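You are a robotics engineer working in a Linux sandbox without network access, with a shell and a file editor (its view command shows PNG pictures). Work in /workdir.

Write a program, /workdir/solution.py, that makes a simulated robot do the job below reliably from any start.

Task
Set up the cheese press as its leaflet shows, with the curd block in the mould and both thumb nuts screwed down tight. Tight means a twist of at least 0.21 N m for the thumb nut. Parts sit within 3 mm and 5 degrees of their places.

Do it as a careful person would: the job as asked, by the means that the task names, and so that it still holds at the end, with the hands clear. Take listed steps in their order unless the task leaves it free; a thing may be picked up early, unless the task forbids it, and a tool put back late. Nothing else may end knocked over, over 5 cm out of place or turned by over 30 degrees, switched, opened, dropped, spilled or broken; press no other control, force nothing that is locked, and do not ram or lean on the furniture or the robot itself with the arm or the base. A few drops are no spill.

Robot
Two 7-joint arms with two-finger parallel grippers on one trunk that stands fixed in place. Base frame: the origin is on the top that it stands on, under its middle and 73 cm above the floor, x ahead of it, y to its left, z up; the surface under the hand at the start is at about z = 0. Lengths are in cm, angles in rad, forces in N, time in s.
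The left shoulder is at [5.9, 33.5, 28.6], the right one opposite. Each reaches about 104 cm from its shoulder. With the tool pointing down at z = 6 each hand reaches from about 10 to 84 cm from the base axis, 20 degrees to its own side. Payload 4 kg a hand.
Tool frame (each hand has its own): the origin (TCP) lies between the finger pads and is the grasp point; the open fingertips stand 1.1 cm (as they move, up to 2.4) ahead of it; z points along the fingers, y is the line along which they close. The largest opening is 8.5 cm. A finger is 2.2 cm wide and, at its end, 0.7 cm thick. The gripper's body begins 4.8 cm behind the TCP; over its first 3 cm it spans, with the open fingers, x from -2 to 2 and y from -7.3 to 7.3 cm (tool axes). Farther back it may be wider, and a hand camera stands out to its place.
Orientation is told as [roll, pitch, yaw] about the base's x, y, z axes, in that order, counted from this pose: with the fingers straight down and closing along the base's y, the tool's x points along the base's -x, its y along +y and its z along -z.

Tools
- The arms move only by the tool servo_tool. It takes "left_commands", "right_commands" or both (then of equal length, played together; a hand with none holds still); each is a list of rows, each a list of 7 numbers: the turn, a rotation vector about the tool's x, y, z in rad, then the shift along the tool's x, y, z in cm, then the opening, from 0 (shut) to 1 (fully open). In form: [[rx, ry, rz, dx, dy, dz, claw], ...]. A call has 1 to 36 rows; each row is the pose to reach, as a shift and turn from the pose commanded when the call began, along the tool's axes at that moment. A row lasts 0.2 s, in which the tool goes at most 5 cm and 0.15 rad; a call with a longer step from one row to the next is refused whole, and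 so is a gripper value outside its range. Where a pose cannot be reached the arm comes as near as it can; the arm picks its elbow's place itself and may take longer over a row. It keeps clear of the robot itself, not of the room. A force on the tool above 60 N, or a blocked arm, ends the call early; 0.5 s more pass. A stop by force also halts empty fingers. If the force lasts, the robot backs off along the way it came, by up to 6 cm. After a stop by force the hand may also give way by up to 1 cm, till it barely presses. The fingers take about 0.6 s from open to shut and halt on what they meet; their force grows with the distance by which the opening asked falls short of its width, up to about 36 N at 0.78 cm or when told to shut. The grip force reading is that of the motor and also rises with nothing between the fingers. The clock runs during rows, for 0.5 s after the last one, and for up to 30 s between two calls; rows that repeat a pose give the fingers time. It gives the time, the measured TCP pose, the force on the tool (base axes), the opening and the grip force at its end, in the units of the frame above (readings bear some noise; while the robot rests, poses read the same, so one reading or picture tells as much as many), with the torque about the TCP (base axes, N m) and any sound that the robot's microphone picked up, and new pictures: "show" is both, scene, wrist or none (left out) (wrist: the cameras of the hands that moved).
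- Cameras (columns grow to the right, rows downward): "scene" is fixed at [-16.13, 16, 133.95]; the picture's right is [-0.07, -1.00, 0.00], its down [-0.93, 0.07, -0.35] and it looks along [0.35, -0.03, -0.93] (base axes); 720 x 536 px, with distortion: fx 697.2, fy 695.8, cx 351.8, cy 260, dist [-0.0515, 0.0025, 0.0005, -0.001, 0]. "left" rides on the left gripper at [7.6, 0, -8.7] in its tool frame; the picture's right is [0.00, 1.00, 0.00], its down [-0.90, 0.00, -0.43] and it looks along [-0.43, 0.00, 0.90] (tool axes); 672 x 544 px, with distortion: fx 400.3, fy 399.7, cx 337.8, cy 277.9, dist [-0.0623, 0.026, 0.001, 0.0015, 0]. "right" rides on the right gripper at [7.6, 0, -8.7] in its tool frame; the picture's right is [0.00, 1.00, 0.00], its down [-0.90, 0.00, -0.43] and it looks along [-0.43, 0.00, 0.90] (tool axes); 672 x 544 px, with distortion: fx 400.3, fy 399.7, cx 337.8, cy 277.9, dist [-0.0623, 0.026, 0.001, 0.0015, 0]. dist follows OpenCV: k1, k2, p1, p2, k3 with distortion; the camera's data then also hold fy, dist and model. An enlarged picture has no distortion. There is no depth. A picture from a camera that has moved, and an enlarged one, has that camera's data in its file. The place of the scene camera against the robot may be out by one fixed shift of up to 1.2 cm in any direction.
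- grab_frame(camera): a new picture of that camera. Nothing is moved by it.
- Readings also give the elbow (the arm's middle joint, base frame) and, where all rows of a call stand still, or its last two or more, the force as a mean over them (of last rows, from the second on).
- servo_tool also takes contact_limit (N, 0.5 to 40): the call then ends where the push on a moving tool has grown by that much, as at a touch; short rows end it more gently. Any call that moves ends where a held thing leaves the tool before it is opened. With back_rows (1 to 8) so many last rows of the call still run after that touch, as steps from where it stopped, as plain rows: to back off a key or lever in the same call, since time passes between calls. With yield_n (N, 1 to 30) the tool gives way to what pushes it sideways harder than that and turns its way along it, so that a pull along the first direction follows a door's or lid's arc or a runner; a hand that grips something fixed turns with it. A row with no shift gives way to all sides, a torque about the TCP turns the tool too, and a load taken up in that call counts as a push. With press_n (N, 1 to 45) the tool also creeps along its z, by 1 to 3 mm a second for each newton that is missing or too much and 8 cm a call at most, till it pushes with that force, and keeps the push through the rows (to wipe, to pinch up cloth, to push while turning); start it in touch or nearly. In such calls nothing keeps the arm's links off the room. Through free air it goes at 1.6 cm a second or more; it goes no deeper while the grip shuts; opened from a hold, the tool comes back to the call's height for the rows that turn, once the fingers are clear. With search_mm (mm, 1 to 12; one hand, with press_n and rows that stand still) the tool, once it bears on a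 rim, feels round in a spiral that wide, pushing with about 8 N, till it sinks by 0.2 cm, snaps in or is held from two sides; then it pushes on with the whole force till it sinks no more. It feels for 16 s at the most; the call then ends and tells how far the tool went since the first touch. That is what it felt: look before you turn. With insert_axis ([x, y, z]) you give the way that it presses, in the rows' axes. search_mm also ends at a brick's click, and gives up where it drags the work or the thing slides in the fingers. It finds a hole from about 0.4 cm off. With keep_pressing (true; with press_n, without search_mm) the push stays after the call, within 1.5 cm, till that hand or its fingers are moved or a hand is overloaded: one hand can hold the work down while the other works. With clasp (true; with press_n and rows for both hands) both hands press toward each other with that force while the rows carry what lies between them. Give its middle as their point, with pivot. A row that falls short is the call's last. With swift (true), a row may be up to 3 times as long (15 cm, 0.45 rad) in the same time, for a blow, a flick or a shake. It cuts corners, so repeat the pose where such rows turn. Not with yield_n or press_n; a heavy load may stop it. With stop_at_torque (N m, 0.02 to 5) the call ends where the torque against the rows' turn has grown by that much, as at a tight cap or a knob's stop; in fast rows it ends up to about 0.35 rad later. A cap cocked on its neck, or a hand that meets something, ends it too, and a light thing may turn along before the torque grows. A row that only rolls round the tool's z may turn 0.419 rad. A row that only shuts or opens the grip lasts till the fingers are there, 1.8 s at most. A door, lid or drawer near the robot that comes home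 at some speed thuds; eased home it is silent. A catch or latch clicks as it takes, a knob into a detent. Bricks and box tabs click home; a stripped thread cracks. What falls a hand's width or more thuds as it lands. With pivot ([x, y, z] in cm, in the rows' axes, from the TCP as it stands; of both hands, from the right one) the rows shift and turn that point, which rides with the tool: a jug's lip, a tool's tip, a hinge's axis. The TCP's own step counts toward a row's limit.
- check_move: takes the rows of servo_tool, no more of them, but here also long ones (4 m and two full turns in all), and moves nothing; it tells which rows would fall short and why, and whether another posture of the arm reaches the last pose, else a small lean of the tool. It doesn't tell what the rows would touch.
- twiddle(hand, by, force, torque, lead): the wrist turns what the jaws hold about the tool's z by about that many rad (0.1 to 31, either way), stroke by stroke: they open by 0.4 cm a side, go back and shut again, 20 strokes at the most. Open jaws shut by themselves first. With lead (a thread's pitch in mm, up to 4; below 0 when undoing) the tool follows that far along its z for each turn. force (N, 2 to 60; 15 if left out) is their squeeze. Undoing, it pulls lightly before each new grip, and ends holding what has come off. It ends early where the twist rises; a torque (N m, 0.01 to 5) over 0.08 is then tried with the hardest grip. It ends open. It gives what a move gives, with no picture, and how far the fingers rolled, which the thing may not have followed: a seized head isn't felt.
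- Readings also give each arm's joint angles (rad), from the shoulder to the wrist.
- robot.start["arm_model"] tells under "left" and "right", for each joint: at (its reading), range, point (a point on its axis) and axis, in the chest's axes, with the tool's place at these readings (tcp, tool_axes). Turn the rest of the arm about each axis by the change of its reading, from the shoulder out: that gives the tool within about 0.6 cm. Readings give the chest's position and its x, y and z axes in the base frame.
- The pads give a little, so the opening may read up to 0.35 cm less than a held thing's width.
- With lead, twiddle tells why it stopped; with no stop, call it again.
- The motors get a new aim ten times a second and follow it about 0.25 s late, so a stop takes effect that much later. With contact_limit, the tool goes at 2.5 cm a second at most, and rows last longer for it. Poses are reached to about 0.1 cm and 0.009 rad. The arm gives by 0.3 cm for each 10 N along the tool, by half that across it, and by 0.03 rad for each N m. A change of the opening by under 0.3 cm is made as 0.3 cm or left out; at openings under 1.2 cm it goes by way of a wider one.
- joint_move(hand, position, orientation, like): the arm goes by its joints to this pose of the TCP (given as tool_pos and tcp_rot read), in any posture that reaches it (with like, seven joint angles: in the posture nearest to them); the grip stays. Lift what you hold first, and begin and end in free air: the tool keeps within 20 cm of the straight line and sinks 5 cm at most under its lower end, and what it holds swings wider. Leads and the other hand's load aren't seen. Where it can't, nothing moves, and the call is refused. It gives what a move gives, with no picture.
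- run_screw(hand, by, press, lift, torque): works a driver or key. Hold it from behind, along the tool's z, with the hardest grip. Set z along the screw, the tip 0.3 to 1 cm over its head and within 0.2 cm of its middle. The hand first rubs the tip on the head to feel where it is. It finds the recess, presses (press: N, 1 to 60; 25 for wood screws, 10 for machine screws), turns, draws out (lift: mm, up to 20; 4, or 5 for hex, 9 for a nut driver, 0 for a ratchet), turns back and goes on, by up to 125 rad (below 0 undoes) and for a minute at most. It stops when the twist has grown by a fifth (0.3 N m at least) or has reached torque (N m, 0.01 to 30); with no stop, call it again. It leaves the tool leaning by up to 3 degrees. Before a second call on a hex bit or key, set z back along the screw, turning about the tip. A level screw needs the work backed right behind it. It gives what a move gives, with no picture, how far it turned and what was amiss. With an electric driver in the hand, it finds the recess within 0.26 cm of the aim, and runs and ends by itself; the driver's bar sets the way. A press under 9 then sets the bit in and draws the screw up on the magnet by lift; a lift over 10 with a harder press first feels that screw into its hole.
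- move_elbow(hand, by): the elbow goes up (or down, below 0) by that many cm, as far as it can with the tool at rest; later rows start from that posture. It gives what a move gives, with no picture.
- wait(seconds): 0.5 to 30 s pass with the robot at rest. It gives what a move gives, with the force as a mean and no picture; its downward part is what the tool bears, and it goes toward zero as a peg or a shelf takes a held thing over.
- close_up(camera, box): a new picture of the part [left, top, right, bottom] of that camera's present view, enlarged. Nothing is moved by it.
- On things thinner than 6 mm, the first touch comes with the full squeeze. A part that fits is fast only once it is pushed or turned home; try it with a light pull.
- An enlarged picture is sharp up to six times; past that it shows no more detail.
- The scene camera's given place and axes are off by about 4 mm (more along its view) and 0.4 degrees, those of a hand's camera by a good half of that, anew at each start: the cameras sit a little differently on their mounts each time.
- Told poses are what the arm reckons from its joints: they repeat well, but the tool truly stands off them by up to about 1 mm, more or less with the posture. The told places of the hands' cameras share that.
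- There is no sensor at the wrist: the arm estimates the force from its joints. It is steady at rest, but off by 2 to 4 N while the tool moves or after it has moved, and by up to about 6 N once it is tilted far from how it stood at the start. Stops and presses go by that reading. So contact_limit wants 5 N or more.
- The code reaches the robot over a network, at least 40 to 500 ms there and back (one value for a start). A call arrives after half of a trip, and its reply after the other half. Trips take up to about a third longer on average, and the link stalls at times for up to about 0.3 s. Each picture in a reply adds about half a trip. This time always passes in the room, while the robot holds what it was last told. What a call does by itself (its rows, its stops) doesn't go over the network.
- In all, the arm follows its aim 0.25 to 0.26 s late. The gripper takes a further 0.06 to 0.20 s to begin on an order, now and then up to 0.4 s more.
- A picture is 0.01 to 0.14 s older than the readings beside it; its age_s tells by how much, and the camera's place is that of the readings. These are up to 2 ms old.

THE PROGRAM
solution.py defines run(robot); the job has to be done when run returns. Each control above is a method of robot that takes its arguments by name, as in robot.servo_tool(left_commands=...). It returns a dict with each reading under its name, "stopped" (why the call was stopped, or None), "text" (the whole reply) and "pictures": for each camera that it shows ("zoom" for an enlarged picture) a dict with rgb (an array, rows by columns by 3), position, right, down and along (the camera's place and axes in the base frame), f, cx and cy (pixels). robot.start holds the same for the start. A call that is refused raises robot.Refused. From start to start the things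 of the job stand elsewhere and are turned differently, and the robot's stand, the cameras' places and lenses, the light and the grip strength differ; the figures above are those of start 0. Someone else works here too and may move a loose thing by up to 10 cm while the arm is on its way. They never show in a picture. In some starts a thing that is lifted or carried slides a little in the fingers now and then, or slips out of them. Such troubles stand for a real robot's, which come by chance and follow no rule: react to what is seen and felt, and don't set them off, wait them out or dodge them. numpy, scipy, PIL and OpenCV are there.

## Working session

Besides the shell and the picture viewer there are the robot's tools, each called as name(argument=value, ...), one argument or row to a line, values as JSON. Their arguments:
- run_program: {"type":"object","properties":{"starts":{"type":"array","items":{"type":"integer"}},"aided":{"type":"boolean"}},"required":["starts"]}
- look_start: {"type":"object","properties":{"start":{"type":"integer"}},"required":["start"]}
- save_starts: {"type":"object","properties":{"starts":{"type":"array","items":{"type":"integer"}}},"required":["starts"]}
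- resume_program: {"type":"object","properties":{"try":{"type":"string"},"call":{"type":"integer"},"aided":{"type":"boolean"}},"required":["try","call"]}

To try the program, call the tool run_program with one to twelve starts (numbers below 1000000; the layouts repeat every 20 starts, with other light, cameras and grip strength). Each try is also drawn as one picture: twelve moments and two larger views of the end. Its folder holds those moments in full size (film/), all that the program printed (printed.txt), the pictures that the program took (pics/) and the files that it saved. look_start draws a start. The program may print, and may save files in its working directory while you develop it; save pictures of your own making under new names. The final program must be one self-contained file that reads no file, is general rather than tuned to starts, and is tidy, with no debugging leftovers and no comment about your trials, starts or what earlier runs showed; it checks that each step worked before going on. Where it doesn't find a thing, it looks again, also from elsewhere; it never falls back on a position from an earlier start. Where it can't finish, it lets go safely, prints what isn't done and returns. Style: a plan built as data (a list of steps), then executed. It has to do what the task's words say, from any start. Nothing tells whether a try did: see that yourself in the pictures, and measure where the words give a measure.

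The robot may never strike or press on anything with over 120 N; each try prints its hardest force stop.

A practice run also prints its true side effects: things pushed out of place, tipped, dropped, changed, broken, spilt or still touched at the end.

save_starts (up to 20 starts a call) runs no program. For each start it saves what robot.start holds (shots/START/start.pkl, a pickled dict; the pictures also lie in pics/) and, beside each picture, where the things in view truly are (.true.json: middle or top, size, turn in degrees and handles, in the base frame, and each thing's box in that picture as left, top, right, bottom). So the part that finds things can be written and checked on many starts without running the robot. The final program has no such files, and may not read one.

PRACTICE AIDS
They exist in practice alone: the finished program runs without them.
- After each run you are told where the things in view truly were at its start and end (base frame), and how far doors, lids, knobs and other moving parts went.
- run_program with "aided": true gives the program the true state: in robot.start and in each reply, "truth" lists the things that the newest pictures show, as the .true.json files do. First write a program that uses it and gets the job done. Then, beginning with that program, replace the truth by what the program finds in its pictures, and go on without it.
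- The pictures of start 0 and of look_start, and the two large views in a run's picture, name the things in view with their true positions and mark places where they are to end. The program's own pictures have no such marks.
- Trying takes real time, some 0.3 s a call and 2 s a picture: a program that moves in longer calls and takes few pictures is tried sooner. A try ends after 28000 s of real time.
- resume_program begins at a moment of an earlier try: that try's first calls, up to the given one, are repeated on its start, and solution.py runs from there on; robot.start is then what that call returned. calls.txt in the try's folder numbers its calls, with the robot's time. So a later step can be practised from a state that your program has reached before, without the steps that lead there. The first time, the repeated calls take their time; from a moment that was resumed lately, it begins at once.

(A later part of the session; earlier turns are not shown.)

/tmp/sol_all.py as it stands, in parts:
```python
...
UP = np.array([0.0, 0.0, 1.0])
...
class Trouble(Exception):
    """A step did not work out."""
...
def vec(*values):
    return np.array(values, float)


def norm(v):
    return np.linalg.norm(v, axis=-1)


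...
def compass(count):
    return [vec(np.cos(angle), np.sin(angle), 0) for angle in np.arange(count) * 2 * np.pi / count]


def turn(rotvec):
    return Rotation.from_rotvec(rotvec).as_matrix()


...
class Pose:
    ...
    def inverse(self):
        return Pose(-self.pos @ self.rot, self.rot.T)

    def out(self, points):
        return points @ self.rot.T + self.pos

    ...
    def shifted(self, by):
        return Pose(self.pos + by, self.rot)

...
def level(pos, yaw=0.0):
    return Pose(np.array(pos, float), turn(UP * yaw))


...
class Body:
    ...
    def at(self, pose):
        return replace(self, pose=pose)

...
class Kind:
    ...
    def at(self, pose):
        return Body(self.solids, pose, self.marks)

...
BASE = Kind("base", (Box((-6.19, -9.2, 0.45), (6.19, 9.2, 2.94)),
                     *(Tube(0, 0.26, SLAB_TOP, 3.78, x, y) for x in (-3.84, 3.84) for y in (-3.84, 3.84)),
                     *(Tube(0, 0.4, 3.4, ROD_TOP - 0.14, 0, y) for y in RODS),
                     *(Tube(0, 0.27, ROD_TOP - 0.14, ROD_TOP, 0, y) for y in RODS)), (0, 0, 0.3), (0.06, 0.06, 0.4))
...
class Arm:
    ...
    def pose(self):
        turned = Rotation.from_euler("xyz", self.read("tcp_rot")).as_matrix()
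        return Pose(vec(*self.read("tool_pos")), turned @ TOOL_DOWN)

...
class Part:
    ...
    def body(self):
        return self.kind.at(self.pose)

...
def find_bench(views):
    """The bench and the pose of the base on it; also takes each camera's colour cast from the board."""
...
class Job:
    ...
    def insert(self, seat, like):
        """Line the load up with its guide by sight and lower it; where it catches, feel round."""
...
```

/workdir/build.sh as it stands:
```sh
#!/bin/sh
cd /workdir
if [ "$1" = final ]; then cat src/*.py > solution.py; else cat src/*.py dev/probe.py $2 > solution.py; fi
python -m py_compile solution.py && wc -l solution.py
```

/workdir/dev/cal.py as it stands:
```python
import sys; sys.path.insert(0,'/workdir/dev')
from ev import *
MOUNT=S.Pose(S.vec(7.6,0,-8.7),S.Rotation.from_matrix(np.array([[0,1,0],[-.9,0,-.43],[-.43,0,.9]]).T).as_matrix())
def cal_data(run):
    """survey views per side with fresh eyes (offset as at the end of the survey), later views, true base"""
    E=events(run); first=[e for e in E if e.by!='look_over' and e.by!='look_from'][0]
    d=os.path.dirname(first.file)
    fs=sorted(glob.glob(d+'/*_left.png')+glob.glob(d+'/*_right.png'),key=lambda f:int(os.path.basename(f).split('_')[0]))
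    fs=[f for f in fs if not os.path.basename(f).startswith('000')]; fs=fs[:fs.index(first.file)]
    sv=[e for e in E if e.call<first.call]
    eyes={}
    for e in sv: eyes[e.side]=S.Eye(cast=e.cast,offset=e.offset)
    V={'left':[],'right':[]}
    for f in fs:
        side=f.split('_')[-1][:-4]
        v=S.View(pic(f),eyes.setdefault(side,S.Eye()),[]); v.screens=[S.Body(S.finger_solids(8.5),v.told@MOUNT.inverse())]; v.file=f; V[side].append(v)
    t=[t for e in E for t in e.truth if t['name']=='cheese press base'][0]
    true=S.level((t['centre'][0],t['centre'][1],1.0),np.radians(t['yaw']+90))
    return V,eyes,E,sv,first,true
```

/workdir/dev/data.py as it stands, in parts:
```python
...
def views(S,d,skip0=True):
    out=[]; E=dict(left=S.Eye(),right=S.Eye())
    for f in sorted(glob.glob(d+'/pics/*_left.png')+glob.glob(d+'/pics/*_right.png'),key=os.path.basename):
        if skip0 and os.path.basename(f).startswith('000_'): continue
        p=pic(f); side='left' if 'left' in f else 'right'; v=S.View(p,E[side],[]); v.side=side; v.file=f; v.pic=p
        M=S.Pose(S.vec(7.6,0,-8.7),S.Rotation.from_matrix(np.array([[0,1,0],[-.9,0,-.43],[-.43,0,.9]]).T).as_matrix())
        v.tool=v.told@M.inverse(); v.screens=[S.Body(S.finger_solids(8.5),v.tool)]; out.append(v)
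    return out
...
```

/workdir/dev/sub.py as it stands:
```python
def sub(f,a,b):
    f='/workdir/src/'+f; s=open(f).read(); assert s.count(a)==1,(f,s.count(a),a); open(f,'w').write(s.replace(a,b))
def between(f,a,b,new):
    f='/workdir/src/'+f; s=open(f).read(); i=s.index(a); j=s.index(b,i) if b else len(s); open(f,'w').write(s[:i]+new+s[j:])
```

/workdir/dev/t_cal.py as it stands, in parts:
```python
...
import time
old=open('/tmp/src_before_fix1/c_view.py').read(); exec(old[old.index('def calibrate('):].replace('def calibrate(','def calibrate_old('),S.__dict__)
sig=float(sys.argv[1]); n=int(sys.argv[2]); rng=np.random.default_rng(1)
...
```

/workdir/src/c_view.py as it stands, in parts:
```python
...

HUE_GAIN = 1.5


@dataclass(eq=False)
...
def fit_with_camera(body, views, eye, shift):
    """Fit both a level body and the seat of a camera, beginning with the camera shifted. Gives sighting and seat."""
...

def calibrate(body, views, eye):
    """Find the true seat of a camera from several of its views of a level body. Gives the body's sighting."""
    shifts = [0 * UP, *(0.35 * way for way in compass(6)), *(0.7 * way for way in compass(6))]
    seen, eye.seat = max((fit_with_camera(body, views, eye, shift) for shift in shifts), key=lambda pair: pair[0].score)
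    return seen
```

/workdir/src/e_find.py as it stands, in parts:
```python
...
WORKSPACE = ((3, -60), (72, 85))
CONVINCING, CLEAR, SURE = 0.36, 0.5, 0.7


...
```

```bash
cd /workdir && cat > dev/t_cal4.py <<'EOF'
"""all pairs of starts: score against lateral error"""
import sys; sys.path.insert(0,'/workdir/dev')
from t_cal2 import *
sig=float(sys.argv[1]); n=int(sys.argv[2]); rng=np.random.default_rng(int(sys.argv[3])); out=[]
ST=[0*S.UP,*(0.5*w for w in S.compass(6))]
for run in sorted(r for a in sys.argv[4:] for r in glob.glob(f'/workdir/runs/{a}*')):
    V,eyes,E,sv,first,true=cal_data(run); ref={}; t0=time.time()
    for side in V:
        b=S.calibrate_old(S.BASE.at(true),V[side],eyes[side]); ref[side]=eyes[side].seat
        for v in V[side]: v.told0=v.told
    probe=S.vec(0,0,20)
    for k in range(n):
        for side in V:
            err=S.Pose(rng.normal(0,sig,3),S.turn(rng.normal(0,sig/60,3)))
            for v in V[side]: v.told=v.told0@ref[side]@err.inverse()
            eyes[side].err=err; eyes[side].seat=S.level((0,0,0))
        found=S.find_bench(V['left'][:2]+V['right'][:2])
        if not found: print('NOBASE'); continue
        b=S.BASE.at(S.level((*found[1].pos[:2],1),found[1].yaw)); side='right'; R=[]
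        for m in ST:
            for s in ST:
                seen,seat=S.fit_with_camera(b.at(b.pose.shifted(m)),V[side],eyes[side],s)
                R.append((seen.score,S.norm((seat.out(probe)-eyes[side].err.out(probe))[:2])))
        R=np.array(R); out.append(R); good=R[:,1]<0.11
        print(os.path.basename(run),k,f'base off {S.norm((b.pose.pos-true.pos)[:2]):.2f} in {S.norm(eyes[side].err.out(probe)[:2]):.1f}',f'good max {R[good,0].max(initial=0):.2f} bad max {R[~good,0].max(initial=0):.2f}',
              ' '.join(''.join('+' if g else '.' for g in row) for row in (good&(R[:,0]>0.72)).reshape(7,7)),flush=True)
EOF
(OMP_NUM_THREADS=1 timeout 500 python dev/t_cal4.py 0.3 3 1 048 042 > /tmp/c1.txt 2>&1 &) ; OMP_NUM_THREADS=1 timeout 500 python dev/t_cal4.py 0.3 3 2 043 > /tmp/c2.txt 2>&1; cat /tmp/c1.txt /tmp/c2.txt
```

```text
042_start66 0 base off 0.72 in 0.2 good max 0.81 bad max 0.54 ..+++.. ....++. ....... ....... ....... +.+++++ +++++++
042_start66 1 base off 0.29 in 0.1 good max 0.81 bad max 0.58 +++++++ +....+. +....++ +++.+++ +++++++ +++++.+ +......
042_start66 2 base off 0.96 in 0.9 good max 0.82 bad max 0.56 ....... ....... ....... ....... ......+ ....... .......
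042_start67 0 base off 0.34 in 0.3 good max 0.82 bad max 0.64 ++..+++ .....++ ....... ......+ +....++ +++++++ +++.+++
042_start67 1 base off 0.43 in 0.3 good max 0.82 bad max 0.63 ++.++++ .....++ ....+.. ......+ +....++ +++++++ +++++++
042_start67 2 base off 0.82 in 0.3 good max 0.82 bad max 0.62 ....... ....... ....... ....... ....... +++..+. +++++.+
042_start68 0 base off 0.38 in 0.2 good max 0.85 bad max 0.62 +..++++ .....+. ....... +...+++ +..++++ +++++++ +..+++.
042_start68 1 base off 0.36 in 0.4 good max 0.85 bad max 0.58 +++...+ ++++.++ +++...+ .+..... ....... .++.... ++++..+
042_start68 2 base off 0.13 in 0.2 good max 0.85 bad max 0.63 +++++++ +..+++. +.+++++ ++.++++ +.++++. +++++.. +.++.+.
042_start69 0 base off 0.50 in 0.1 good max 0.84 bad max 0.59 +++++++ +++++++ +++++++ +....+. ....... ....... +++++..
042_start69 1 base off 1.42 in 0.5 good max 0.83 bad max 0.59 ....... ...+... ....... ....... ....... ....... .......
042_start69 2 base off 0.24 in 0.5 good max 0.84 bad max 0.59 .+..+++ .....++ ......+ ......+ +....++ ++..+++ ++..+++
042_start70 0 base off 0.43 in 0.2 good max 0.83 bad max 0.69 +++++++ +++++++ +++++++ +++..++ ..+.... .++.... .++....
042_start70 1 base off 0.22 in 0.0 good max 0.82 bad max 0.60 +++++++ +++++++ ++..+++ +....++ +++.+.+ ++++.++ +++++++
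042_start70 2 base off 0.10 in 0.6 good max 0.82 bad max 0.58 +++++.. ...++.. +..+++. +++++.. +.+++.. ++++... ...++..
042_start71 0 base off 0.73 in 0.3 good max 0.83 bad max 0.58 ++.+... +.+++++ +++++++ +..+... ....... ....... .......
042_start71 1 base off 0.65 in 0.5 good max 0.83 bad max 0.60 +....++ +.+++++ .....++ ......+ ....... ....... +..+.++
042_start71 2 base off 0.30 in 0.2 good max 0.83 bad max 0.60 +++++++ .....++ +.....+ +++++++ +++++++ +++++++ ++.+..+
042_start72 0 base off 0.29 in 0.2 good max 0.84 bad max 0.63 +.+++++ ....++. +...++. +.+++++ +.+++++ +..++++ +..+++.
042_start72 1 base off 0.15 in 0.1 good max 0.83 bad max 0.60 +++++++ +....++ ++..+++ +.+++++ +++++++ +++++++ +++++++
042_start72 2 base off 0.50 in 0.5 good max 0.83 bad max 0.60 ...+++. +.+++++ +..+++. ...++.. ....... ....+.. +...+..
042_start73 0 base off 0.16 in 0.1 good max 0.82 bad max 0.59 +++++++ .....++ +...++. +++.+++ +++++++ +++++++ +...++.
042_start73 1 base off 0.38 in 0.3 good max 0.81 bad max 0.58 +..++++ +...+++ +...+++ .....+. +...... ....+++ +...+++
042_start73 2 base off 0.63 in 0.1 good max 0.83 bad max 0.59 +++++.+ +++++++ +++++++ ....... ....... ....... +++++..
042_start74 0 base off 0.66 in 0.2 good max 0.77 bad max 0.54 +++...+ ....... .+....+ ++++.++ ++++.++ .+..... .......
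042_start74 1 base off 0.42 in 0.4 good max 0.78 bad max 0.57 ++.++++ .....++ +...... +.....+ +++...+ ++++.++ +++...+
042_start74 2 base off 0.72 in 0.8 good max 0.78 bad max 0.55 ....... ....... ....+.. +..+++. +..++.. ....... .......
042_start75 0 base off 0.68 in 0.4 good max 0.81 bad max 0.60 .++.... ....... .+..... ++++..+ ++++... ....... .......
043_start76 0 base off 0.72 in 0.3 good max 0.81 bad max 0.58 ....... +++++.. ....... ....... ....... ....... ++++++.
043_start76 1 base off 0.29 in 0.3 good max 0.81 bad max 0.58 +++++++ +....++ ++..+++ +++..++ +++...+ +++...+ ++...++
043_start76 2 base off 0.87 in 0.3 good max 0.82 bad max 0.57 .+....+ ....... ....... ....... +...+++ ++..+++ ......+
043_start77 0 base off 0.90 in 0.5 good max 0.84 bad max 0.62 ....... ....... ....... ....... .....+. .....+. +....++
043_start77 1 base off 1.05 in 0.3 good max 0.84 bad max 0.62 ....+.. ....... ....... ....... ....+.. +++++++ +......
043_start77 2 base off 0.43 in 0.8 good max 0.84 bad max 0.57 +....++ ++...++ .....++ ....... ....... .....+. +...+++
043_start78 0 base off 0.60 in 0.3 good max 0.85 bad max 0.60 ++++... ....... ....... ....... ++++.++ ++++.++ +++..++
043_start78 1 base off 0.21 in 0.4 good max 0.85 bad max 0.64 ++++.++ +++...+ ++++.++ +++...+ .++.... .++...+ +++...+
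043_start78 2 base off 0.44 in 0.2 good max 0.84 bad max 0.65 +++.+++ ......+ +.....+ +++++++ +++++++ +++++.+ ++.....
043_start79 0 base off 0.67 in 0.4 good max 0.83 bad max 0.64 .....++ ....... ....... ....... ++.+.++ ++..+++ .+....+
043_start79 1 base off 0.24 in 0.2 good max 0.83 bad max 0.61 +++++++ +.+++++ ++..+++ ...+.++ +..+.+. ++.++++ +++++++
043_start79 2 base off 0.34 in 0.3 good max 0.83 bad max 0.64 ++..+++ .....++ ....... .....+. +....++ +++++++ +++.+++
043_start80 0 base off 0.45 in 0.5 good max 0.82 bad max 0.60 ..+++.. +.+++++ +.++++. ...++.. ....... ....... +..+...
043_start80 1 base off 0.29 in 0.6 good max 0.82 bad max 0.64 ++..+++ .....+. ......+ .....++ +..+.++ +...+++ .....++
043_start80 2 base off 0.32 in 0.2 good max 0.82 bad max 0.63 ++++.++ +++++++ +++++++ +.+...+ +...... .+..... +++..+.
043_start81 0 base off 0.29 in 0.3 good max 0.81 bad max 0.57 ++++... +.+...+ +++++++ +++++++ +++.... ....... .++....
043_start81 1 base off 0.53 in 0.7 good max 0.81 bad max 0.57 ++....+ .+..... ++...++ ++...++ .++...+ ....... .......
043_start81 2 base off 0.34 in 0.1 good max 0.81 bad max 0.60 +++++++ ++..+++ ++..+++ +....++ +++...+ +++++++ +++++++
043_start82 0 base off 0.81 in 0.7 good max 0.85 bad max 0.64 ....... ....... ....... ....... ....... .....+. .....++
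043_start82 1 base off 0.97 in 0.3 good max 0.84 bad max 0.62 ....... +..++.+ +.++++. ....... ....... ....... .......
043_start82 2 base off 0.27 in 0.7 good max 0.85 bad max 0.65 +....+. ....... ....... .....+. +...++. +...+++ .....+.
043_start83 0 base off 0.21 in 0.2 good max 0.82 bad max 0.60 +++++++ +.++++. +++++++ +..++++ +..+.+. +..++.. +.+++.+
043_start83 1 base off 0.63 in 0.3 good max 0.83 bad max 0.63 .+..+++ .....+. ....... ....... +....++ +++++++ +.+.+++
043_start83 2 base off 0.41 in 0.8 good max 0.83 bad max 0.69 .+...++ .....+. .....++ ++..+++ .....++ ....... .......
043_start84 0 base off 1.12 in 0.3 good max 0.82 bad max 0.58 ....... ....... ..+.... +.++... .++.... ....... .......
043_start84 1 base off 0.85 in 0.2 good max 0.83 bad max 0.61 +....+. +....++ ....... ....... ....... ....... +.+++++
043_start84 2 base off 1.04 in 0.7 good max 0.82 bad max 0.59 ....... ....... ..+.... ..++... ....... ....... .......
043_start85 0 base off 0.87 in 0.6 good max 0.80 bad max 0.59 ......+ ....... ....... ....... ....... +....+. .+...++
```

```bash
cd /workdir && python - <<'EOF'
import sys; sys.path.insert(0,'/workdir/dev')
from sub import *
between('c_view.py','def calibrate(',None,'''def calibrate(body, views, eye):
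    """Find both a level body and the true seat of a camera, from several of its views. Gives the body.

    A fit can settle on the wrong edges, so it is begun afresh until the views bear it out.
    """
    shifts, fits = [0 * UP, *(0.5 * way for way in compass(6))], []
    for body_shift, camera_shift in product(shifts, shifts):
        fits.append(fit_with_camera(body.at(body.pose.shifted(body_shift)), views, eye, camera_shift))
        seen, eye.seat = max(fits, key=lambda pair: pair[0].score)
        if seen.score > BORNE_OUT:
            break
    if seen.score < CLEAR:
        raise Trouble("the views of a hand's camera do not agree")
    return seen.body
''')
sub('c_view.py','HUE_GAIN = 1.5\n','HUE_GAIN = 1.5\nCONVINCING, CLEAR, SURE, BORNE_OUT = 0.36, 0.5, 0.7, 0.76\n')
sub('e_find.py','CONVINCING, CLEAR, SURE = 0.36, 0.5, 0.7\n','')
EOF
cat dev/rep.py dev/lg.sh; python dev/rep.py 048; grep -E "confirm|load|lower|seated|base" runs/048_start113/log.txt | cut -c1-170 | head -60
```

```text
"""short report per run: troubles, retries, worst errors"""
import sys,glob,re,os
for run in sorted((r for a in sys.argv[1:] for r in glob.glob(f'/workdir/runs/{a}*')),key=lambda r:(r.split('/')[-1][:3],int(r.split('start')[-1]))):
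    if not os.path.exists(run+'/log.txt'): continue
    L=open(run+'/log.txt').read().split('\n'); out=[]; cur=''
    for l in L:
        n=l[1:].split(' ')[0]
        if 'CHOOSE' in l:
            cur=l.split('CHOOSE ')[1].split(' ')[0]
            if 'RELAY' in l: out.append(f'{n}:relay-{cur}')
        if 'TROUBLE' in l: out.append(f"{n}:!{cur}:"+re.sub(r' [\d.]+(\([\d.]+\))?/.*','',l.split('TROUBLE in ')[1]).replace('the ','').replace('stopped in row','')[:70])
        m=re.search(r'lower left ([-\d.]+)',l)
        if m and float(m[1])>0.3: out.append(f'{n}:blocked-{cur}({m[1]})')
        if 'take False' in l: out.append(f'{n}:replan-{cur}')
        if 'REACH' in l: out.append(f'{n}:REACH')
        if 'SOUND' in l: out.append(f'{n}:'+l.split('SOUND')[1][:50])
        if 'STOP' in l and 'asked' not in l and 'left the tool' not in l: out.append(f'{n}:'+l.split('STOP')[1][:80])
        if 'follow False' in l: out.append(f'{n}:lost-'+l.split('False ')[1].split(' at')[0])
    tw=[l.split()[-1:-3:-1] for l in L if ' twist ' in l and 'STOP' not in l and 'TROUBLE' not in l]
    print(os.path.basename(run),L[-2].split(']')[0][1:],'|',' '.join(out),'| tw',' '.join(f'{float(a):.1f}{"T"*(b=="True")}' for a,b in tw[6:]))
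#!/bin/sh
# lg.sh run from to : compact log
awk -v a=${2:-0} -v b=${3:-99999} '{n=substr($1,2)+0; if(n>=a&&n<=b) print}' /workdir/runs/$1/log.txt | sed -e 's/ ttilt 0//; s/ tilt 0//; s/ dyaw -\?0.0//; s/, /,/g; s/stopped in row/row/; s/the force on the tool changed by as much as was asked.* F/F/' | cut -c1-${4:-170}
048_start113 378 t1448 |  | tw 3.1 3.1 0.0T 0.0T 3.1 0.7T 0.0T 3.1 0.0T 0.0T 3.1 0.3T 0.0T 3.1
048_start119 609 t1837 | 166:blocked-cross(3.71) 174:blocked-cross(4.10) 182:blocked-cross(4.64) 232:blocked-collar(3.25) 240:blocked-collar(3.26) 247:blocked-collar(3.26) 255:blocked-collar(3.14) 263:blocked-collar(3.27) 271:blocked-collar(3.25) 279:blocked-collar(3.26) 346:blocked-thumb(1.45) 353:blocked-thumb(1.43) 361:blocked-thumb(1.47) 369:blocked-thumb(1.45) 377:blocked-thumb(1.45) 385:blocked-thumb(1.46) 392:blocked-thumb(1.43) 438:blocked-thumb(1.45) 446:blocked-thumb(1.46) 454:blocked-thumb(1.46) | tw 3.1 2.7T 0.0T 3.1 0.9T 0.0T 3.1 0.0T 0.0T 3.1 0.0T 0.0T 3.1
[34 t90] survey [([0.05, -0.14, 0.03], [0.0, -0.02, -0.0]), ([-0.16, -0.04, -0.36], [0.01, -0.02, -0.0])] base [40.4, 24.0, 2.5] t0; cross bar [25.4, 24.0, 3.0] t0; whey 
[47 t156]   load whey dish at [40.4, 24.0, 9.7] tilt 0 err [0.02, -0.09, 0.04] ttilt 1 0.63/414/0.02 0.60/411/0.44 0.22/412/0.22
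[47 t156]   base  [-0.0, -0.03, -7.83] ttilt 0 dyaw -0.0 0.75 
[50 t165]   lower left 0.04 F [-0.6, 1.2, 0.1]
[53 t169]   base  [-0.08, -0.04, -7.83] ttilt 0 dyaw -0.0 0.81 
[53 t169]   seated True whey dish at [40.4, 24.1, 4.9] tilt 0 err [-0.06, -0.04, -0.0] ttilt 0 0.66/359/0.10
[53 t169]  confirm whey dish at [40.4, 24.1, 4.9] tilt 0 err [-0.06, -0.04, -0.0] ttilt 0 off [0.02, 0.1, 0.0]
[68 t212]   load draining stand at [40.4, 24.0, 11.0] tilt 0 err [-0.09, -0.04, 0.03] ttilt 0 0.49/503/0.04 0.53/498/0.35 0.31/488/0.48
[68 t212]   base  [-0.1, -0.01, -7.83] ttilt 0 dyaw -0.0 0.85 
[71 t222]   lower left 0.02 F [-1.1, 2.1, 2.1]
[74 t226]   base  [-0.08, -0.01, -7.83] ttilt 0 dyaw -0.0 0.85 
[74 t226]   seated True whey dish at [40.4, 24.1, 4.9] tilt 0 err [-0.07, -0.04, 0.0] ttilt 0 0.68/304/0.03
[74 t226]   seated True draining stand at [40.4, 24.0, 5.6] tilt 0 err [-0.02, 0.01, -0.01] ttilt 0 0.57/298/0.05
[74 t226]  confirm draining stand at [40.4, 24.0, 5.6] tilt 0 err [-0.02, 0.01, -0.01] ttilt 0 off [-0.04, 0.02, -0.0]
[86 t255]   load mould at [40.5, 24.0, 13.6] tilt 0 err [-0.1, -0.04, -0.02] ttilt 0 0.57/265/0.04 0.39/270/0.13 0.32/275/0.12
[86 t255]   base  [-0.09, -0.01, -7.83] ttilt 0 dyaw -0.0 0.90 
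[89 t265]   lower left -0.04 F [-0.4, -0.1, 1.5]
[92 t269]   base  [-0.1, 0.02, -7.83] ttilt 0 dyaw -0.0 0.90 
[92 t269]   seated True draining stand at [40.3, 24.0, 5.6] tilt 0 err [-0.17, 0.03, -0.01] ttilt 0 0.59/115/0.02
[92 t269]   seated True mould at [40.4, 24.1, 7.7] tilt 0 err [-0.08, -0.04, -0.01] ttilt 0 0.92/151/0.05
[92 t269]  confirm mould at [40.4, 24.1, 7.7] tilt 0 err [-0.08, -0.04, -0.01] ttilt 0 off [0.02, 0.04, -0.0]
[108 t304]   load curd block at [40.5, 24.1, 16.5] tilt 0 err [-0.12, -0.0, -0.01] ttilt 1 0.87/194/0.07 0.83/196/0.42 0.30/202/0.03
[108 t304]   base  [-0.06, -0.03, -7.83] ttilt 0 dyaw -0.0 0.88 
[112 t317]   lower left 0.05 F [-2.9, -1.3, -0.2]
[115 t321]   base  [-0.08, -0.01, -7.83] ttilt 0 dyaw -0.0 0.90 
[115 t321]   seated True mould at [40.4, 24.0, 7.7] tilt 0 err [-0.06, -0.07, -0.01] ttilt 0 0.92/137/0.01
[115 t321]   seated True curd block at [40.5, 24.0, 6.9] tilt 0 err [-0.1, 0.03, -0.0] ttilt 0 0.52/66/0.05
[115 t321]  confirm curd block at [40.5, 24.0, 6.9] tilt 0 err [-0.1, 0.03, -0.0] ttilt 0 off [0.05, -0.0, -0.0]
[127 t346]   load lid at [40.4, 23.9, 15.9] tilt 0 err [-0.09, -0.06, -0.04] ttilt 0 0.75/149/0.04 0.53/152/0.28 0.36/179/0.22
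[127 t346]   base  [-0.05, 0.02, -7.83] ttilt 0 dyaw -0.0 0.77 
[130 t357]   lower left -0.03 F [-1.5, 0.9, 1.1]
[133 t361]   base  [-0.1, -0.01, -7.83] ttilt 0 dyaw -0.0 0.86 
[133 t361]   seated True mould at [40.4, 24.0, 7.7] tilt 0 err [-0.09, -0.07, -0.01] ttilt 0 0.89/138/0.02
[133 t361]   seated True lid at [40.5, 24.0, 10.3] tilt 0 err [-0.08, -0.07, -0.0] ttilt 0 0.67/100/0.12
[133 t361]  confirm lid at [40.5, 24.0, 10.3] tilt 0 err [-0.08, -0.07, -0.0] ttilt 0 off [0.11, 0.04, -0.0]
[145 t392]   load pressing block at [40.3, 24.0, 17.7] tilt 0 err [-0.15, 0.03, 0.04] ttilt 1 0.66/201/0.08 0.62/205/0.31 0.42/220/0.25
[145 t392]   base  [-0.08, 0.0, -7.83] ttilt 0 dyaw -0.0 0.83 
[148 t402]   lower left -0.03 F [0.3, 0.2, 1.3]
[151 t406]   base  [-0.09, -0.01, -7.83] ttilt 0 dyaw -0.0 0.91 
[151 t406]   seated False lid at [40.5, 24.0, 10.3] tilt 0 err [-0.08, -0.07, -0.0] ttilt 0 0.00/0/0.00
[151 t406]   seated True pressing block at [40.4, 24.0, 12.5] tilt 0 err [-0.09, 0.03, 0.0] ttilt 0 0.56/179/0.04
[151 t406]  confirm pressing block at [40.4, 24.0, 12.5] tilt 0 err [-0.09, 0.03, 0.0] ttilt 0 off [0.0, 0.04, 0.0]
[165 t441]   load cross bar at [35.4, 24.0, 24.4] tilt 0 err [0.04, -0.06, -0.04] ttilt 0 dyaw 0.3 0.98/126/0.04 0.98/125/0.49 0.93/125/0.90
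[165 t441]   base  [-0.11, 0.05, -7.83] ttilt 0 dyaw -0.0 0.88 
[170 t461]   lower left 0.06 F [-1.0, -1.5, -0.7]
[173 t465]   base  [-0.08, 0.05, -7.83] ttilt 0 dyaw -0.0 0.80 
[173 t465]   seated True cross bar at [40.4, 24.0, 15.3] tilt 0 err [-0.08, 0.02, -0.01] ttilt 0 dyaw -0.0 0.69(0.62)/166/0.02
[173 t465]  confirm cross bar at [40.4, 24.0, 15.3] tilt 0 err [-0.08, 0.02, -0.01] ttilt 0 dyaw -0.0 off [0.0, -0.02, -0.0]
[184 t491]   load collar at [40.4, 16.9, 24.2] tilt 0 err [0.03, 0.08, -0.02] ttilt 0 0.66/54/0.10 0.22/64/0.06 0.44/66/0.03
[184 t491]   base  [-0.04, 0.03, -7.83] ttilt 0 dyaw -0.0 0.88 0.85/33/0.04
[188 t505]   lower left -0.04 F [1.1, -0.8, 2.0]
[191 t509]   base  [-0.04, -0.02, -7.83] ttilt 0 dyaw -0.0 0.86 0.59/59/0.07
[191 t509]   seated True collar at [40.5, 16.9, 16.7] tilt 0 err [-0.01, 0.08, -0.01] ttilt 0 0.89/38/0.11
[191 t509]  confirm collar at [40.5, 16.9, 16.7] tilt 0 err [-0.01, 0.08, -0.01] ttilt 0 off [0.03, 0.1, 0.0]
[205 t545]   load collar at [40.5, 31.1, 24.2] tilt 0 err [0.02, -0.08, -0.1] ttilt 0 0.77/57/0.19 0.36/76/0.32 0.31/76/0.05
[205 t545]   base  [-0.08, -0.02, -7.83] ttilt 0 dyaw -0.0 0.71 0.80/61/0.02
[209 t560]   lower left 0.04 F [-1.2, -1.0, 0.5]
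[212 t564]   base  [-0.08, -0.01, -7.83] ttilt 0 dyaw -0.0 0.70 0.79/48/0.01
[212 t564]   seated True collar at [40.4, 31.3, 16.7] tilt 0 err [-0.07, -0.03, -0.01] ttilt 0 0.62/33/0.08
[212 t564]  confirm collar at [40.4, 31.3, 16.7] tilt 0 err [-0.07, -0.03, -0.01] ttilt 0 off [0.01, 0.07, -0.0]
```

```bash
cd /workdir && ls runs/047_start112 runs/047_start112/film | head -40; cat runs/047_start112/printed.txt; ls runs | tail -30; grep -n "def compass" -A3 src/*.py; ./build.sh && tail -3 build.sh
```

```text
runs/047_start112:
calls.txt
film
film.png
pics
printed.txt
solution.py

runs/047_start112/film:
00_0s.png
01_47s.png
02_72s.png
03_150s.png
04_189s.png
05_248s.png
06_316s.png
07_398s.png
08_505s.png
09_791s.png
10_1088s.png
11_1362s.png
The cheese press is set up and both thumb nuts are tight.
043_start86
043_start87
044_start100
044_start101
044_start102
044_start103
044_start104
044_start105
044_start106
044_start107
044_start108
044_start109
044_start110
044_start111
045_start101
046_start101
047_start112
047_start113
047_start114
047_start115
047_start116
047_start117
047_start118
047_start119
047_start220
047_start221
047_start222
047_start223
048_start113
048_start119
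src/a_head.py:41:def compass(count):
src/a_head.py-42-    return [vec(np.cos(angle), np.sin(angle), 0) for angle in np.arange(count) * 2 * np.pi / count]
src/a_head.py-43-
src/a_head.py-44-
1736 solution.py
cd /workdir
if [ "$1" = final ]; then cat src/*.py > solution.py; else cat src/*.py dev/probe.py $2 > solution.py; fi
python -m py_compile solution.py && wc -l solution.py
```

run_program(
  starts=[119,112,115,116,118],
  aided=true,
)

```text
start 119: the program ran to its end; ended at 1375 s after 380 calls; force stops 0; side effects: none; picture: runs/049_start119/film.png
truly, at the start (base frame, cm): whey dish middle [43.5, 21.7, 1.9], turned -57.0 degrees; draining stand middle [22.4, 22.9, 2.2], turned 149.0 degrees; cheese mould middle [48.6, -11.3, 3.8], turned -96.0 degrees; curd block middle [47.6, -22.6, 3.0], turned -74.0 degrees; mould lid middle [36.5, -11.5, 2.4], turned -90.0 degrees; pressing block middle [39.0, -22.4, 3.0], turned -36.0 degrees; cross bar middle [25.5, 4.0, 3.0], turned -90.0 degrees; spacer collar middle [21.3, -9.5, 1.6], turned -14.0 degrees; spacer collar middle [31.6, -17.8, 1.6], turned 168.0 degrees; thumb nut middle [15.5, -17.2, 0.8], turned 98.0 degrees; thumb nut middle [15.9, -27.2, 0.8], turned -149.0 degrees; cheese press base middle [40.5, 4.0, 10.3], turned -90.0 degrees; blue work board middle [37.0, 4.0, 1.1], turned -90.0 degrees; cheese press leaflet middle [64.5, 4.0, 13.3], turned -90.0 degrees; teal t-shirt middle [38.8, -41.1, 3.2], its own corners (two of the hem, then the upper outer ends) [[30.9, -41.5, 0.1], [38.1, -40.7, 0.1], [43.7, -50.9, 0.1], [33.3, -33.4, 0.1]], the middle of its top edge [47.2, -43.3, 0.5], 20% lying open; lid middle [66.5, -38.0, 16.7], turned -90.0 degrees
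truly, at the end (base frame, cm): whey dish middle [40.5, 4.1, 4.8], turned -43.0 degrees; draining stand middle [40.5, 4.1, 5.5], turned 14.0 degrees; cheese mould middle [40.6, 4.0, 7.6], turned -66.0 degrees; mould lid middle [40.6, 4.0, 10.2], turned -60.0 degrees; pressing block middle [40.5, 4.1, 12.4], turned -22.0 degrees; cross bar middle [40.5, 4.0, 15.2], turned -91.0 degrees; spacer collar middle [40.6, 11.2, 16.6], turned 16.0 degrees; spacer collar middle [40.4, -3.2, 16.7], turned -66.0 degrees; thumb nut middle [40.5, -3.2, 18.0], turned 127.0 degrees; thumb nut middle [40.6, 11.2, 17.9], turned -112.0 degrees; teal t-shirt middle [38.8, -41.1, 3.2], its own corners (two of the hem, then the upper outer ends) [[30.9, -41.5, 0.1], [38.1, -40.7, 0.1], [43.7, -50.9, 0.1], [33.3, -33.4, 0.1]], the middle of its top edge [47.2, -43.3, 0.5], 20% lying open; red napkin middle [36.5, 54.8, 1.7], its own corners [[34.4, 65.2, 0.1], [27.2, 53.5, 0.5], [35.6, 40.4, 2.6], [46.7, 60.4, 0.1]], 35% lying open; lid middle [66.5, -38.0, 16.7], turned -90.0 degrees
collar onto a rod: the collar is not between the fingers
The cheese press is set up and both thumb nuts are tight.

start 112: the program ran to its end; ended at 1412 s after 396 calls; force stops 0; side effects: none; picture: runs/049_start112/film.png
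truly, at the start (base frame, cm): whey dish middle [44.5, 34.0, 1.9], turned -90.0 degrees; draining stand middle [28.6, 39.7, 2.2], turned 114.0 degrees; cheese mould middle [47.1, -3.0, 3.8], turned 89.0 degrees; curd block middle [44.0, -16.0, 3.0], turned -123.0 degrees; mould lid middle [38.9, -4.0, 2.4], turned -134.0 degrees; pressing block middle [35.1, -16.2, 3.0], turned -25.0 degrees; cross bar middle [25.5, 14.0, 3.0], turned -90.0 degrees; spacer collar middle [30.6, 7.1, 1.6], turned -48.0 degrees; spacer collar middle [31.4, -6.6, 1.6], turned -5.0 degrees; thumb nut middle [24.2, -6.0, 1.8], turned -90.0 degrees; thumb nut middle [16.9, -20.2, 0.8], turned -180.0 degrees; cheese press leaflet middle [64.5, 14.0, 13.3], turned -90.0 degrees; cheese press base middle [40.5, 14.0, 10.3], turned -90.0 degrees; blue work board middle [37.0, 14.0, 1.1], turned -90.0 degrees; lid middle [66.5, 56.0, 16.7], turned -90.0 degrees; teal t-shirt middle [38.8, -31.1, 3.2], its own corners (two of the hem, then the upper outer ends) [[30.9, -31.5, 0.1], [38.1, -30.7, 0.1], [43.7, -40.9, 0.1], [33.3, -23.4, 0.1]], the middle of its top edge [47.2, -33.3, 0.5], 20% lying open
truly, at the end (base frame, cm): whey dish middle [40.5, 13.9, 4.8], turned -120.0 degrees; draining stand middle [40.5, 13.9, 5.5], turned 41.0 degrees; cheese mould middle [40.5, 14.0, 7.6], turned 88.0 degrees; mould lid middle [40.5, 14.0, 10.2], turned -134.0 degrees; pressing block middle [40.6, 14.0, 12.4], turned 113.0 degrees; cross bar middle [40.4, 14.0, 15.2], turned -90.0 degrees; spacer collar middle [40.4, 6.8, 16.7], turned -149.0 degrees; spacer collar middle [40.5, 21.2, 16.6], turned 42.0 degrees; thumb nut middle [40.5, 6.8, 18.0], turned -60.0 degrees; thumb nut middle [40.5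, 21.2, 17.9], turned -153.0 degrees; teal t-shirt middle [38.8, -31.1, 3.2], its own corners (two of the hem, then the upper outer ends) [[30.9, -31.5, 0.1], [38.1, -30.7, 0.1], [43.7, -40.9, 0.1], [33.3, -23.4, 0.1]], the middle of its top edge [47.2, -33.3, 0.5], 20% lying open; red napkin middle [36.5, 64.8, 1.7], its own corners [[34.4, 75.2, 0.1], [27.2, 63.5, 0.5], [35.6, 50.4, 2.6], [46.7, 70.4, 0.1]], 35% lying open; lid middle [66.5, 56.0, 16.7], turned -90.0 degrees; lid middle [66.5, 71.0, 16.7], turned -90.0 degrees
whey dish between the pins of the base: the left hand was stopped: stopped in row 5 (left hand): the held thing left the tool; the commanded pose is now the measured one
The cheese press is set up and both thumb nuts are tight.

start 115: the program ran to its end; ended at 1443 s after 378 calls; force stops 0; side effects: none; picture: runs/049_start115/film.png
truly, at the start (base frame, cm): whey dish middle [44.5, 34.0, 1.9], turned -90.0 degrees; draining stand middle [30.3, 37.9, 2.2], turned -50.0 degrees; cheese mould middle [48.2, -6.2, 3.8], turned -104.0 degrees; curd block middle [55.1, -15.8, 2.6], turned 13.0 degrees; mould lid middle [36.5, -1.5, 2.4], turned -90.0 degrees; pressing block middle [47.1, -16.1, 3.0], turned 137.0 degrees; cross bar middle [25.5, 14.0, 3.0], turned -90.0 degrees; spacer collar middle [26.6, -1.0, 1.6], turned -15.0 degrees; thumb nut middle [24.2, -6.0, 1.8], turned -90.0 degrees; thumb nut middle [19.0, -17.3, 0.8], turned 64.0 degrees; lid middle [66.5, 56.0, 16.7], turned -90.0 degrees; glass storage jar middle [66.5, 56.0, 8.2], turned -90.0 degrees; lid middle [66.5, -28.0, 16.7], turned -90.0 degrees; cheese press leaflet middle [64.6, 15.5, 13.3], turned -90.0 degrees; teal t-shirt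 middle [38.8, -31.1, 3.2], its own corners (two of the hem, then the upper outer ends) [[30.9, -31.5, 0.1], [38.1, -30.7, 0.1], [43.7, -40.9, 0.1], [33.3, -23.4, 0.1]], the middle of its top edge [47.2, -33.3, 0.5], 20% lying open; glass storage jar middle [66.5, -28.0, 8.2], turned -90.0 degrees
truly, at the end (base frame, cm): whey dish middle [40.5, 14.0, 4.8], turned -90.0 degrees; draining stand middle [40.5, 14.0, 5.5], turned -111.0 degrees; cheese mould middle [40.6, 14.1, 7.6], turned -104.0 degrees; mould lid middle [40.6, 14.1, 10.2], turned -134.0 degrees; pressing block middle [40.6, 14.0, 12.4], turned 106.0 degrees; cross bar middle [40.5, 13.9, 15.2], turned -90.0 degrees; spacer collar middle [40.5, 6.9, 16.7], turned -10.0 degrees; spacer collar middle [40.5, 21.2, 16.6], turned 42.0 degrees; thumb nut middle [40.5, 6.8, 18.0], turned -60.0 degrees; thumb nut middle [40.5, 21.2, 17.9], turned 161.0 degrees; teal t-shirt middle [38.8, -31.1, 3.2], its own corners (two of the hem, then the upper outer ends) [[30.9, -31.5, 0.1], [38.1, -30.7, 0.1], [43.7, -40.9, 0.1], [33.3, -23.4, 0.1]], the middle of its top edge [47.2, -33.3, 0.5], 20% lying open; red napkin middle [36.5, 64.8, 1.7], its own corners [[34.4, 75.2, 0.1], [27.2, 63.5, 0.5], [35.6, 50.4, 2.6], [46.7, 70.4, 0.1]], 35% lying open; lid middle [66.5, -43.0, 16.7], turned -90.0 degrees; lid middle [66.5, -28.0, 16.7], turned -90.0 degrees
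The cheese press is set up and both thumb nuts are tight.

start 116: the program ran to its end; ended at 1599 s after 487 calls; force stops 0; side effects: none; picture: runs/049_start116/film.png
truly, at the start (base frame, cm): whey dish middle [44.5, 44.0, 1.9], turned -90.0 degrees; draining stand middle [31.3, 47.2, 2.2], turned 172.0 degrees; cheese mould middle [45.5, 8.5, 3.8], turned -90.0 degrees; curd block middle [48.7, -1.5, 3.0], turned -18.0 degrees; mould lid middle [36.5, 8.5, 2.4], turned -90.0 degrees; pressing block middle [38.4, -4.7, 3.0], turned 43.0 degrees; cross bar middle [25.5, 24.0, 3.0], turned -90.0 degrees; spacer collar middle [30.7, 29.8, 1.6], turned 14.0 degrees; spacer collar middle [17.7, 2.8, 0.6], turned -26.0 degrees; thumb nut middle [30.1, 3.1, 1.8], turned -138.0 degrees; thumb nut middle [23.6, -9.9, 1.2], turned -46.0 degrees; lid middle [66.5, 66.0, 16.7], turned -90.0 degrees; teal t-shirt middle [38.8, -21.0, 3.2], its own corners (two of the hem, then the upper outer ends) [[30.9, -21.5, 0.1], [38.1, -20.7, 0.1], [43.7, -30.9, 0.1], [33.3, -13.4, 0.1]], the middle of its top edge [47.2, -23.3, 0.5], 20% lying open; cheese press base middle [40.5, 24.0, 10.3], turned -90.0 degrees; lid middle [66.5, -18.0, 16.7], turned -90.0 degrees; cheese press leaflet middle [64.5, 24.0, 13.3], turned -90.0 degrees
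truly, at the end (base frame, cm): whey dish middle [40.5, 24.0, 4.8], turned -135.0 degrees; draining stand middle [40.5, 24.0, 5.5], turned 111.0 degrees; cheese mould middle [40.6, 24.0, 7.6], turned -105.0 degrees; mould lid middle [40.6, 24.0, 10.2], turned -75.0 degrees; pressing block middle [40.6, 24.0, 12.4], turned 73.0 degrees; cross bar middle [40.5, 24.0, 15.2], turned -91.0 degrees; spacer collar middle [40.4, 16.9, 16.7], turned 36.0 degrees; spacer collar middle [40.4, 31.3, 16.6], turned 138.0 degrees; thumb nut middle [40.5, 31.2, 17.9], turned 18.0 degrees; thumb nut middle [40.5, 16.8, 18.0], turned -61.0 degrees; teal t-shirt middle [38.8, -21.0, 3.2], its own corners (two of the hem, then the upper outer ends) [[30.9, -21.5, 0.1], [38.1, -20.7, 0.1], [43.7, -30.9, 0.1], [33.3, -13.4, 0.1]], the middle of its top edge [47.2, -23.3, 0.5], 20% lying open; red napkin middle [36.5, 74.8, 1.7], its own corners [[34.4, 85.2, 0.1], [27.1, 73.6, 0.5], [35.6, 60.4, 2.6], [46.7, 80.4, 0.1]], 35% lying open; lid middle [66.5, -33.0, 16.7], turned -90.0 degrees
thumb nut onto a rod: the thumb nut does not go in
The cheese press is set up and both thumb nuts are tight.

start 118: the program ran to its end; ended at 1620 s after 477 calls; force stops 0; side effects: none; picture: runs/049_start118/film.png
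truly, at the start (base frame, cm): whey dish middle [47.3, 38.8, 1.9], turned 78.0 degrees; draining stand middle [30.5, 46.8, 2.2], turned -5.0 degrees; cheese mould middle [47.9, 3.8, 3.8], turned -69.0 degrees; curd block middle [53.0, -13.5, 3.0], turned -4.0 degrees; mould lid middle [37.1, 0.4, 2.4], turned -54.0 degrees; pressing block middle [46.2, -11.0, 3.0], turned -105.0 degrees; cross bar middle [25.5, 19.0, 3.0], turned -90.0 degrees; spacer collar middle [26.1, 6.1, 1.6], turned 35.0 degrees; spacer collar middle [29.5, -1.5, 1.6], turned -90.0 degrees; thumb nut middle [24.2, -1.0, 1.8], turned -90.0 degrees; thumb nut middle [19.3, -16.9, 0.8], turned 121.0 degrees; cheese press base middle [40.5, 19.0, 10.3], turned -90.0 degrees; cheese press leaflet middle [64.9, 18.7, 13.3], turned -91.0 degrees; blue work board middle [37.0, 19.0, 1.1], turned -90.0 degrees; teal t-shirt middle [38.8, -26.1, 3.2], its own corners (two of the hem, then the upper outer ends) [[30.9, -26.5, 0.1], [38.1, -25.7, 0.1], [43.7, -35.9, 0.1], [33.3, -18.4, 0.1]], the middle of its top edge [47.2, -28.3, 0.5], 20% lying open; lid middle [66.5, -23.0, 16.7], turned -90.0 degrees
truly, at the end (base frame, cm): whey dish middle [40.5, 19.0, 4.8], turned 3.0 degrees; draining stand middle [40.6, 19.0, 5.5], turned -64.0 degrees; cheese mould middle [40.6, 19.1, 7.6], turned -69.0 degrees; mould lid middle [40.5, 19.2, 10.2], turned -5.0 degrees; pressing block middle [40.5, 19.2, 12.4], turned -61.0 degrees; cross bar middle [40.5, 19.1, 15.2], turned -91.0 degrees; spacer collar middle [40.4, 11.9, 16.7], turned 23.0 degrees; spacer collar middle [40.4, 26.3, 16.6], turned -46.0 degrees; thumb nut middle [40.5, 11.8, 18.0], turned -60.0 degrees; thumb nut middle [40.5, 26.2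, 17.9], turned -22.0 degrees; teal t-shirt middle [38.8, -26.1, 3.2], its own corners (two of the hem, then the upper outer ends) [[30.9, -26.5, 0.1], [38.1, -25.7, 0.1], [43.7, -35.9, 0.1], [33.3, -18.4, 0.1]], the middle of its top edge [47.2, -28.3, 0.5], 20% lying open; red napkin middle [36.5, 69.8, 1.7], its own corners [[34.4, 80.2, 0.1], [27.2, 68.5, 0.5], [35.6, 55.4, 2.6], [46.7, 75.4, 0.1]], 35% lying open; lid middle [66.5, -38.0, 16.7], turned -90.0 degrees; lid middle [66.5, 61.0, 16.7], turned -90.0 degrees; lid middle [66.5, -23.0, 16.7], turned -90.0 degrees
lid onto the curd: the left hand was stopped: stopped in row 11 (left hand): the held thing left the tool; the commanded pose is now the measured one
thumb nut onto a rod: the left hand was stopped: stopped in row 8 (left hand): the held thing left the tool; the commanded pose is now the measured one
thumb nut onto a rod: the left hand was stopped: stopped in row 5 (left hand): the held thing left the tool; the commanded pose is now the measured one
The cheese press is set up and both thumb nuts are tight.
```

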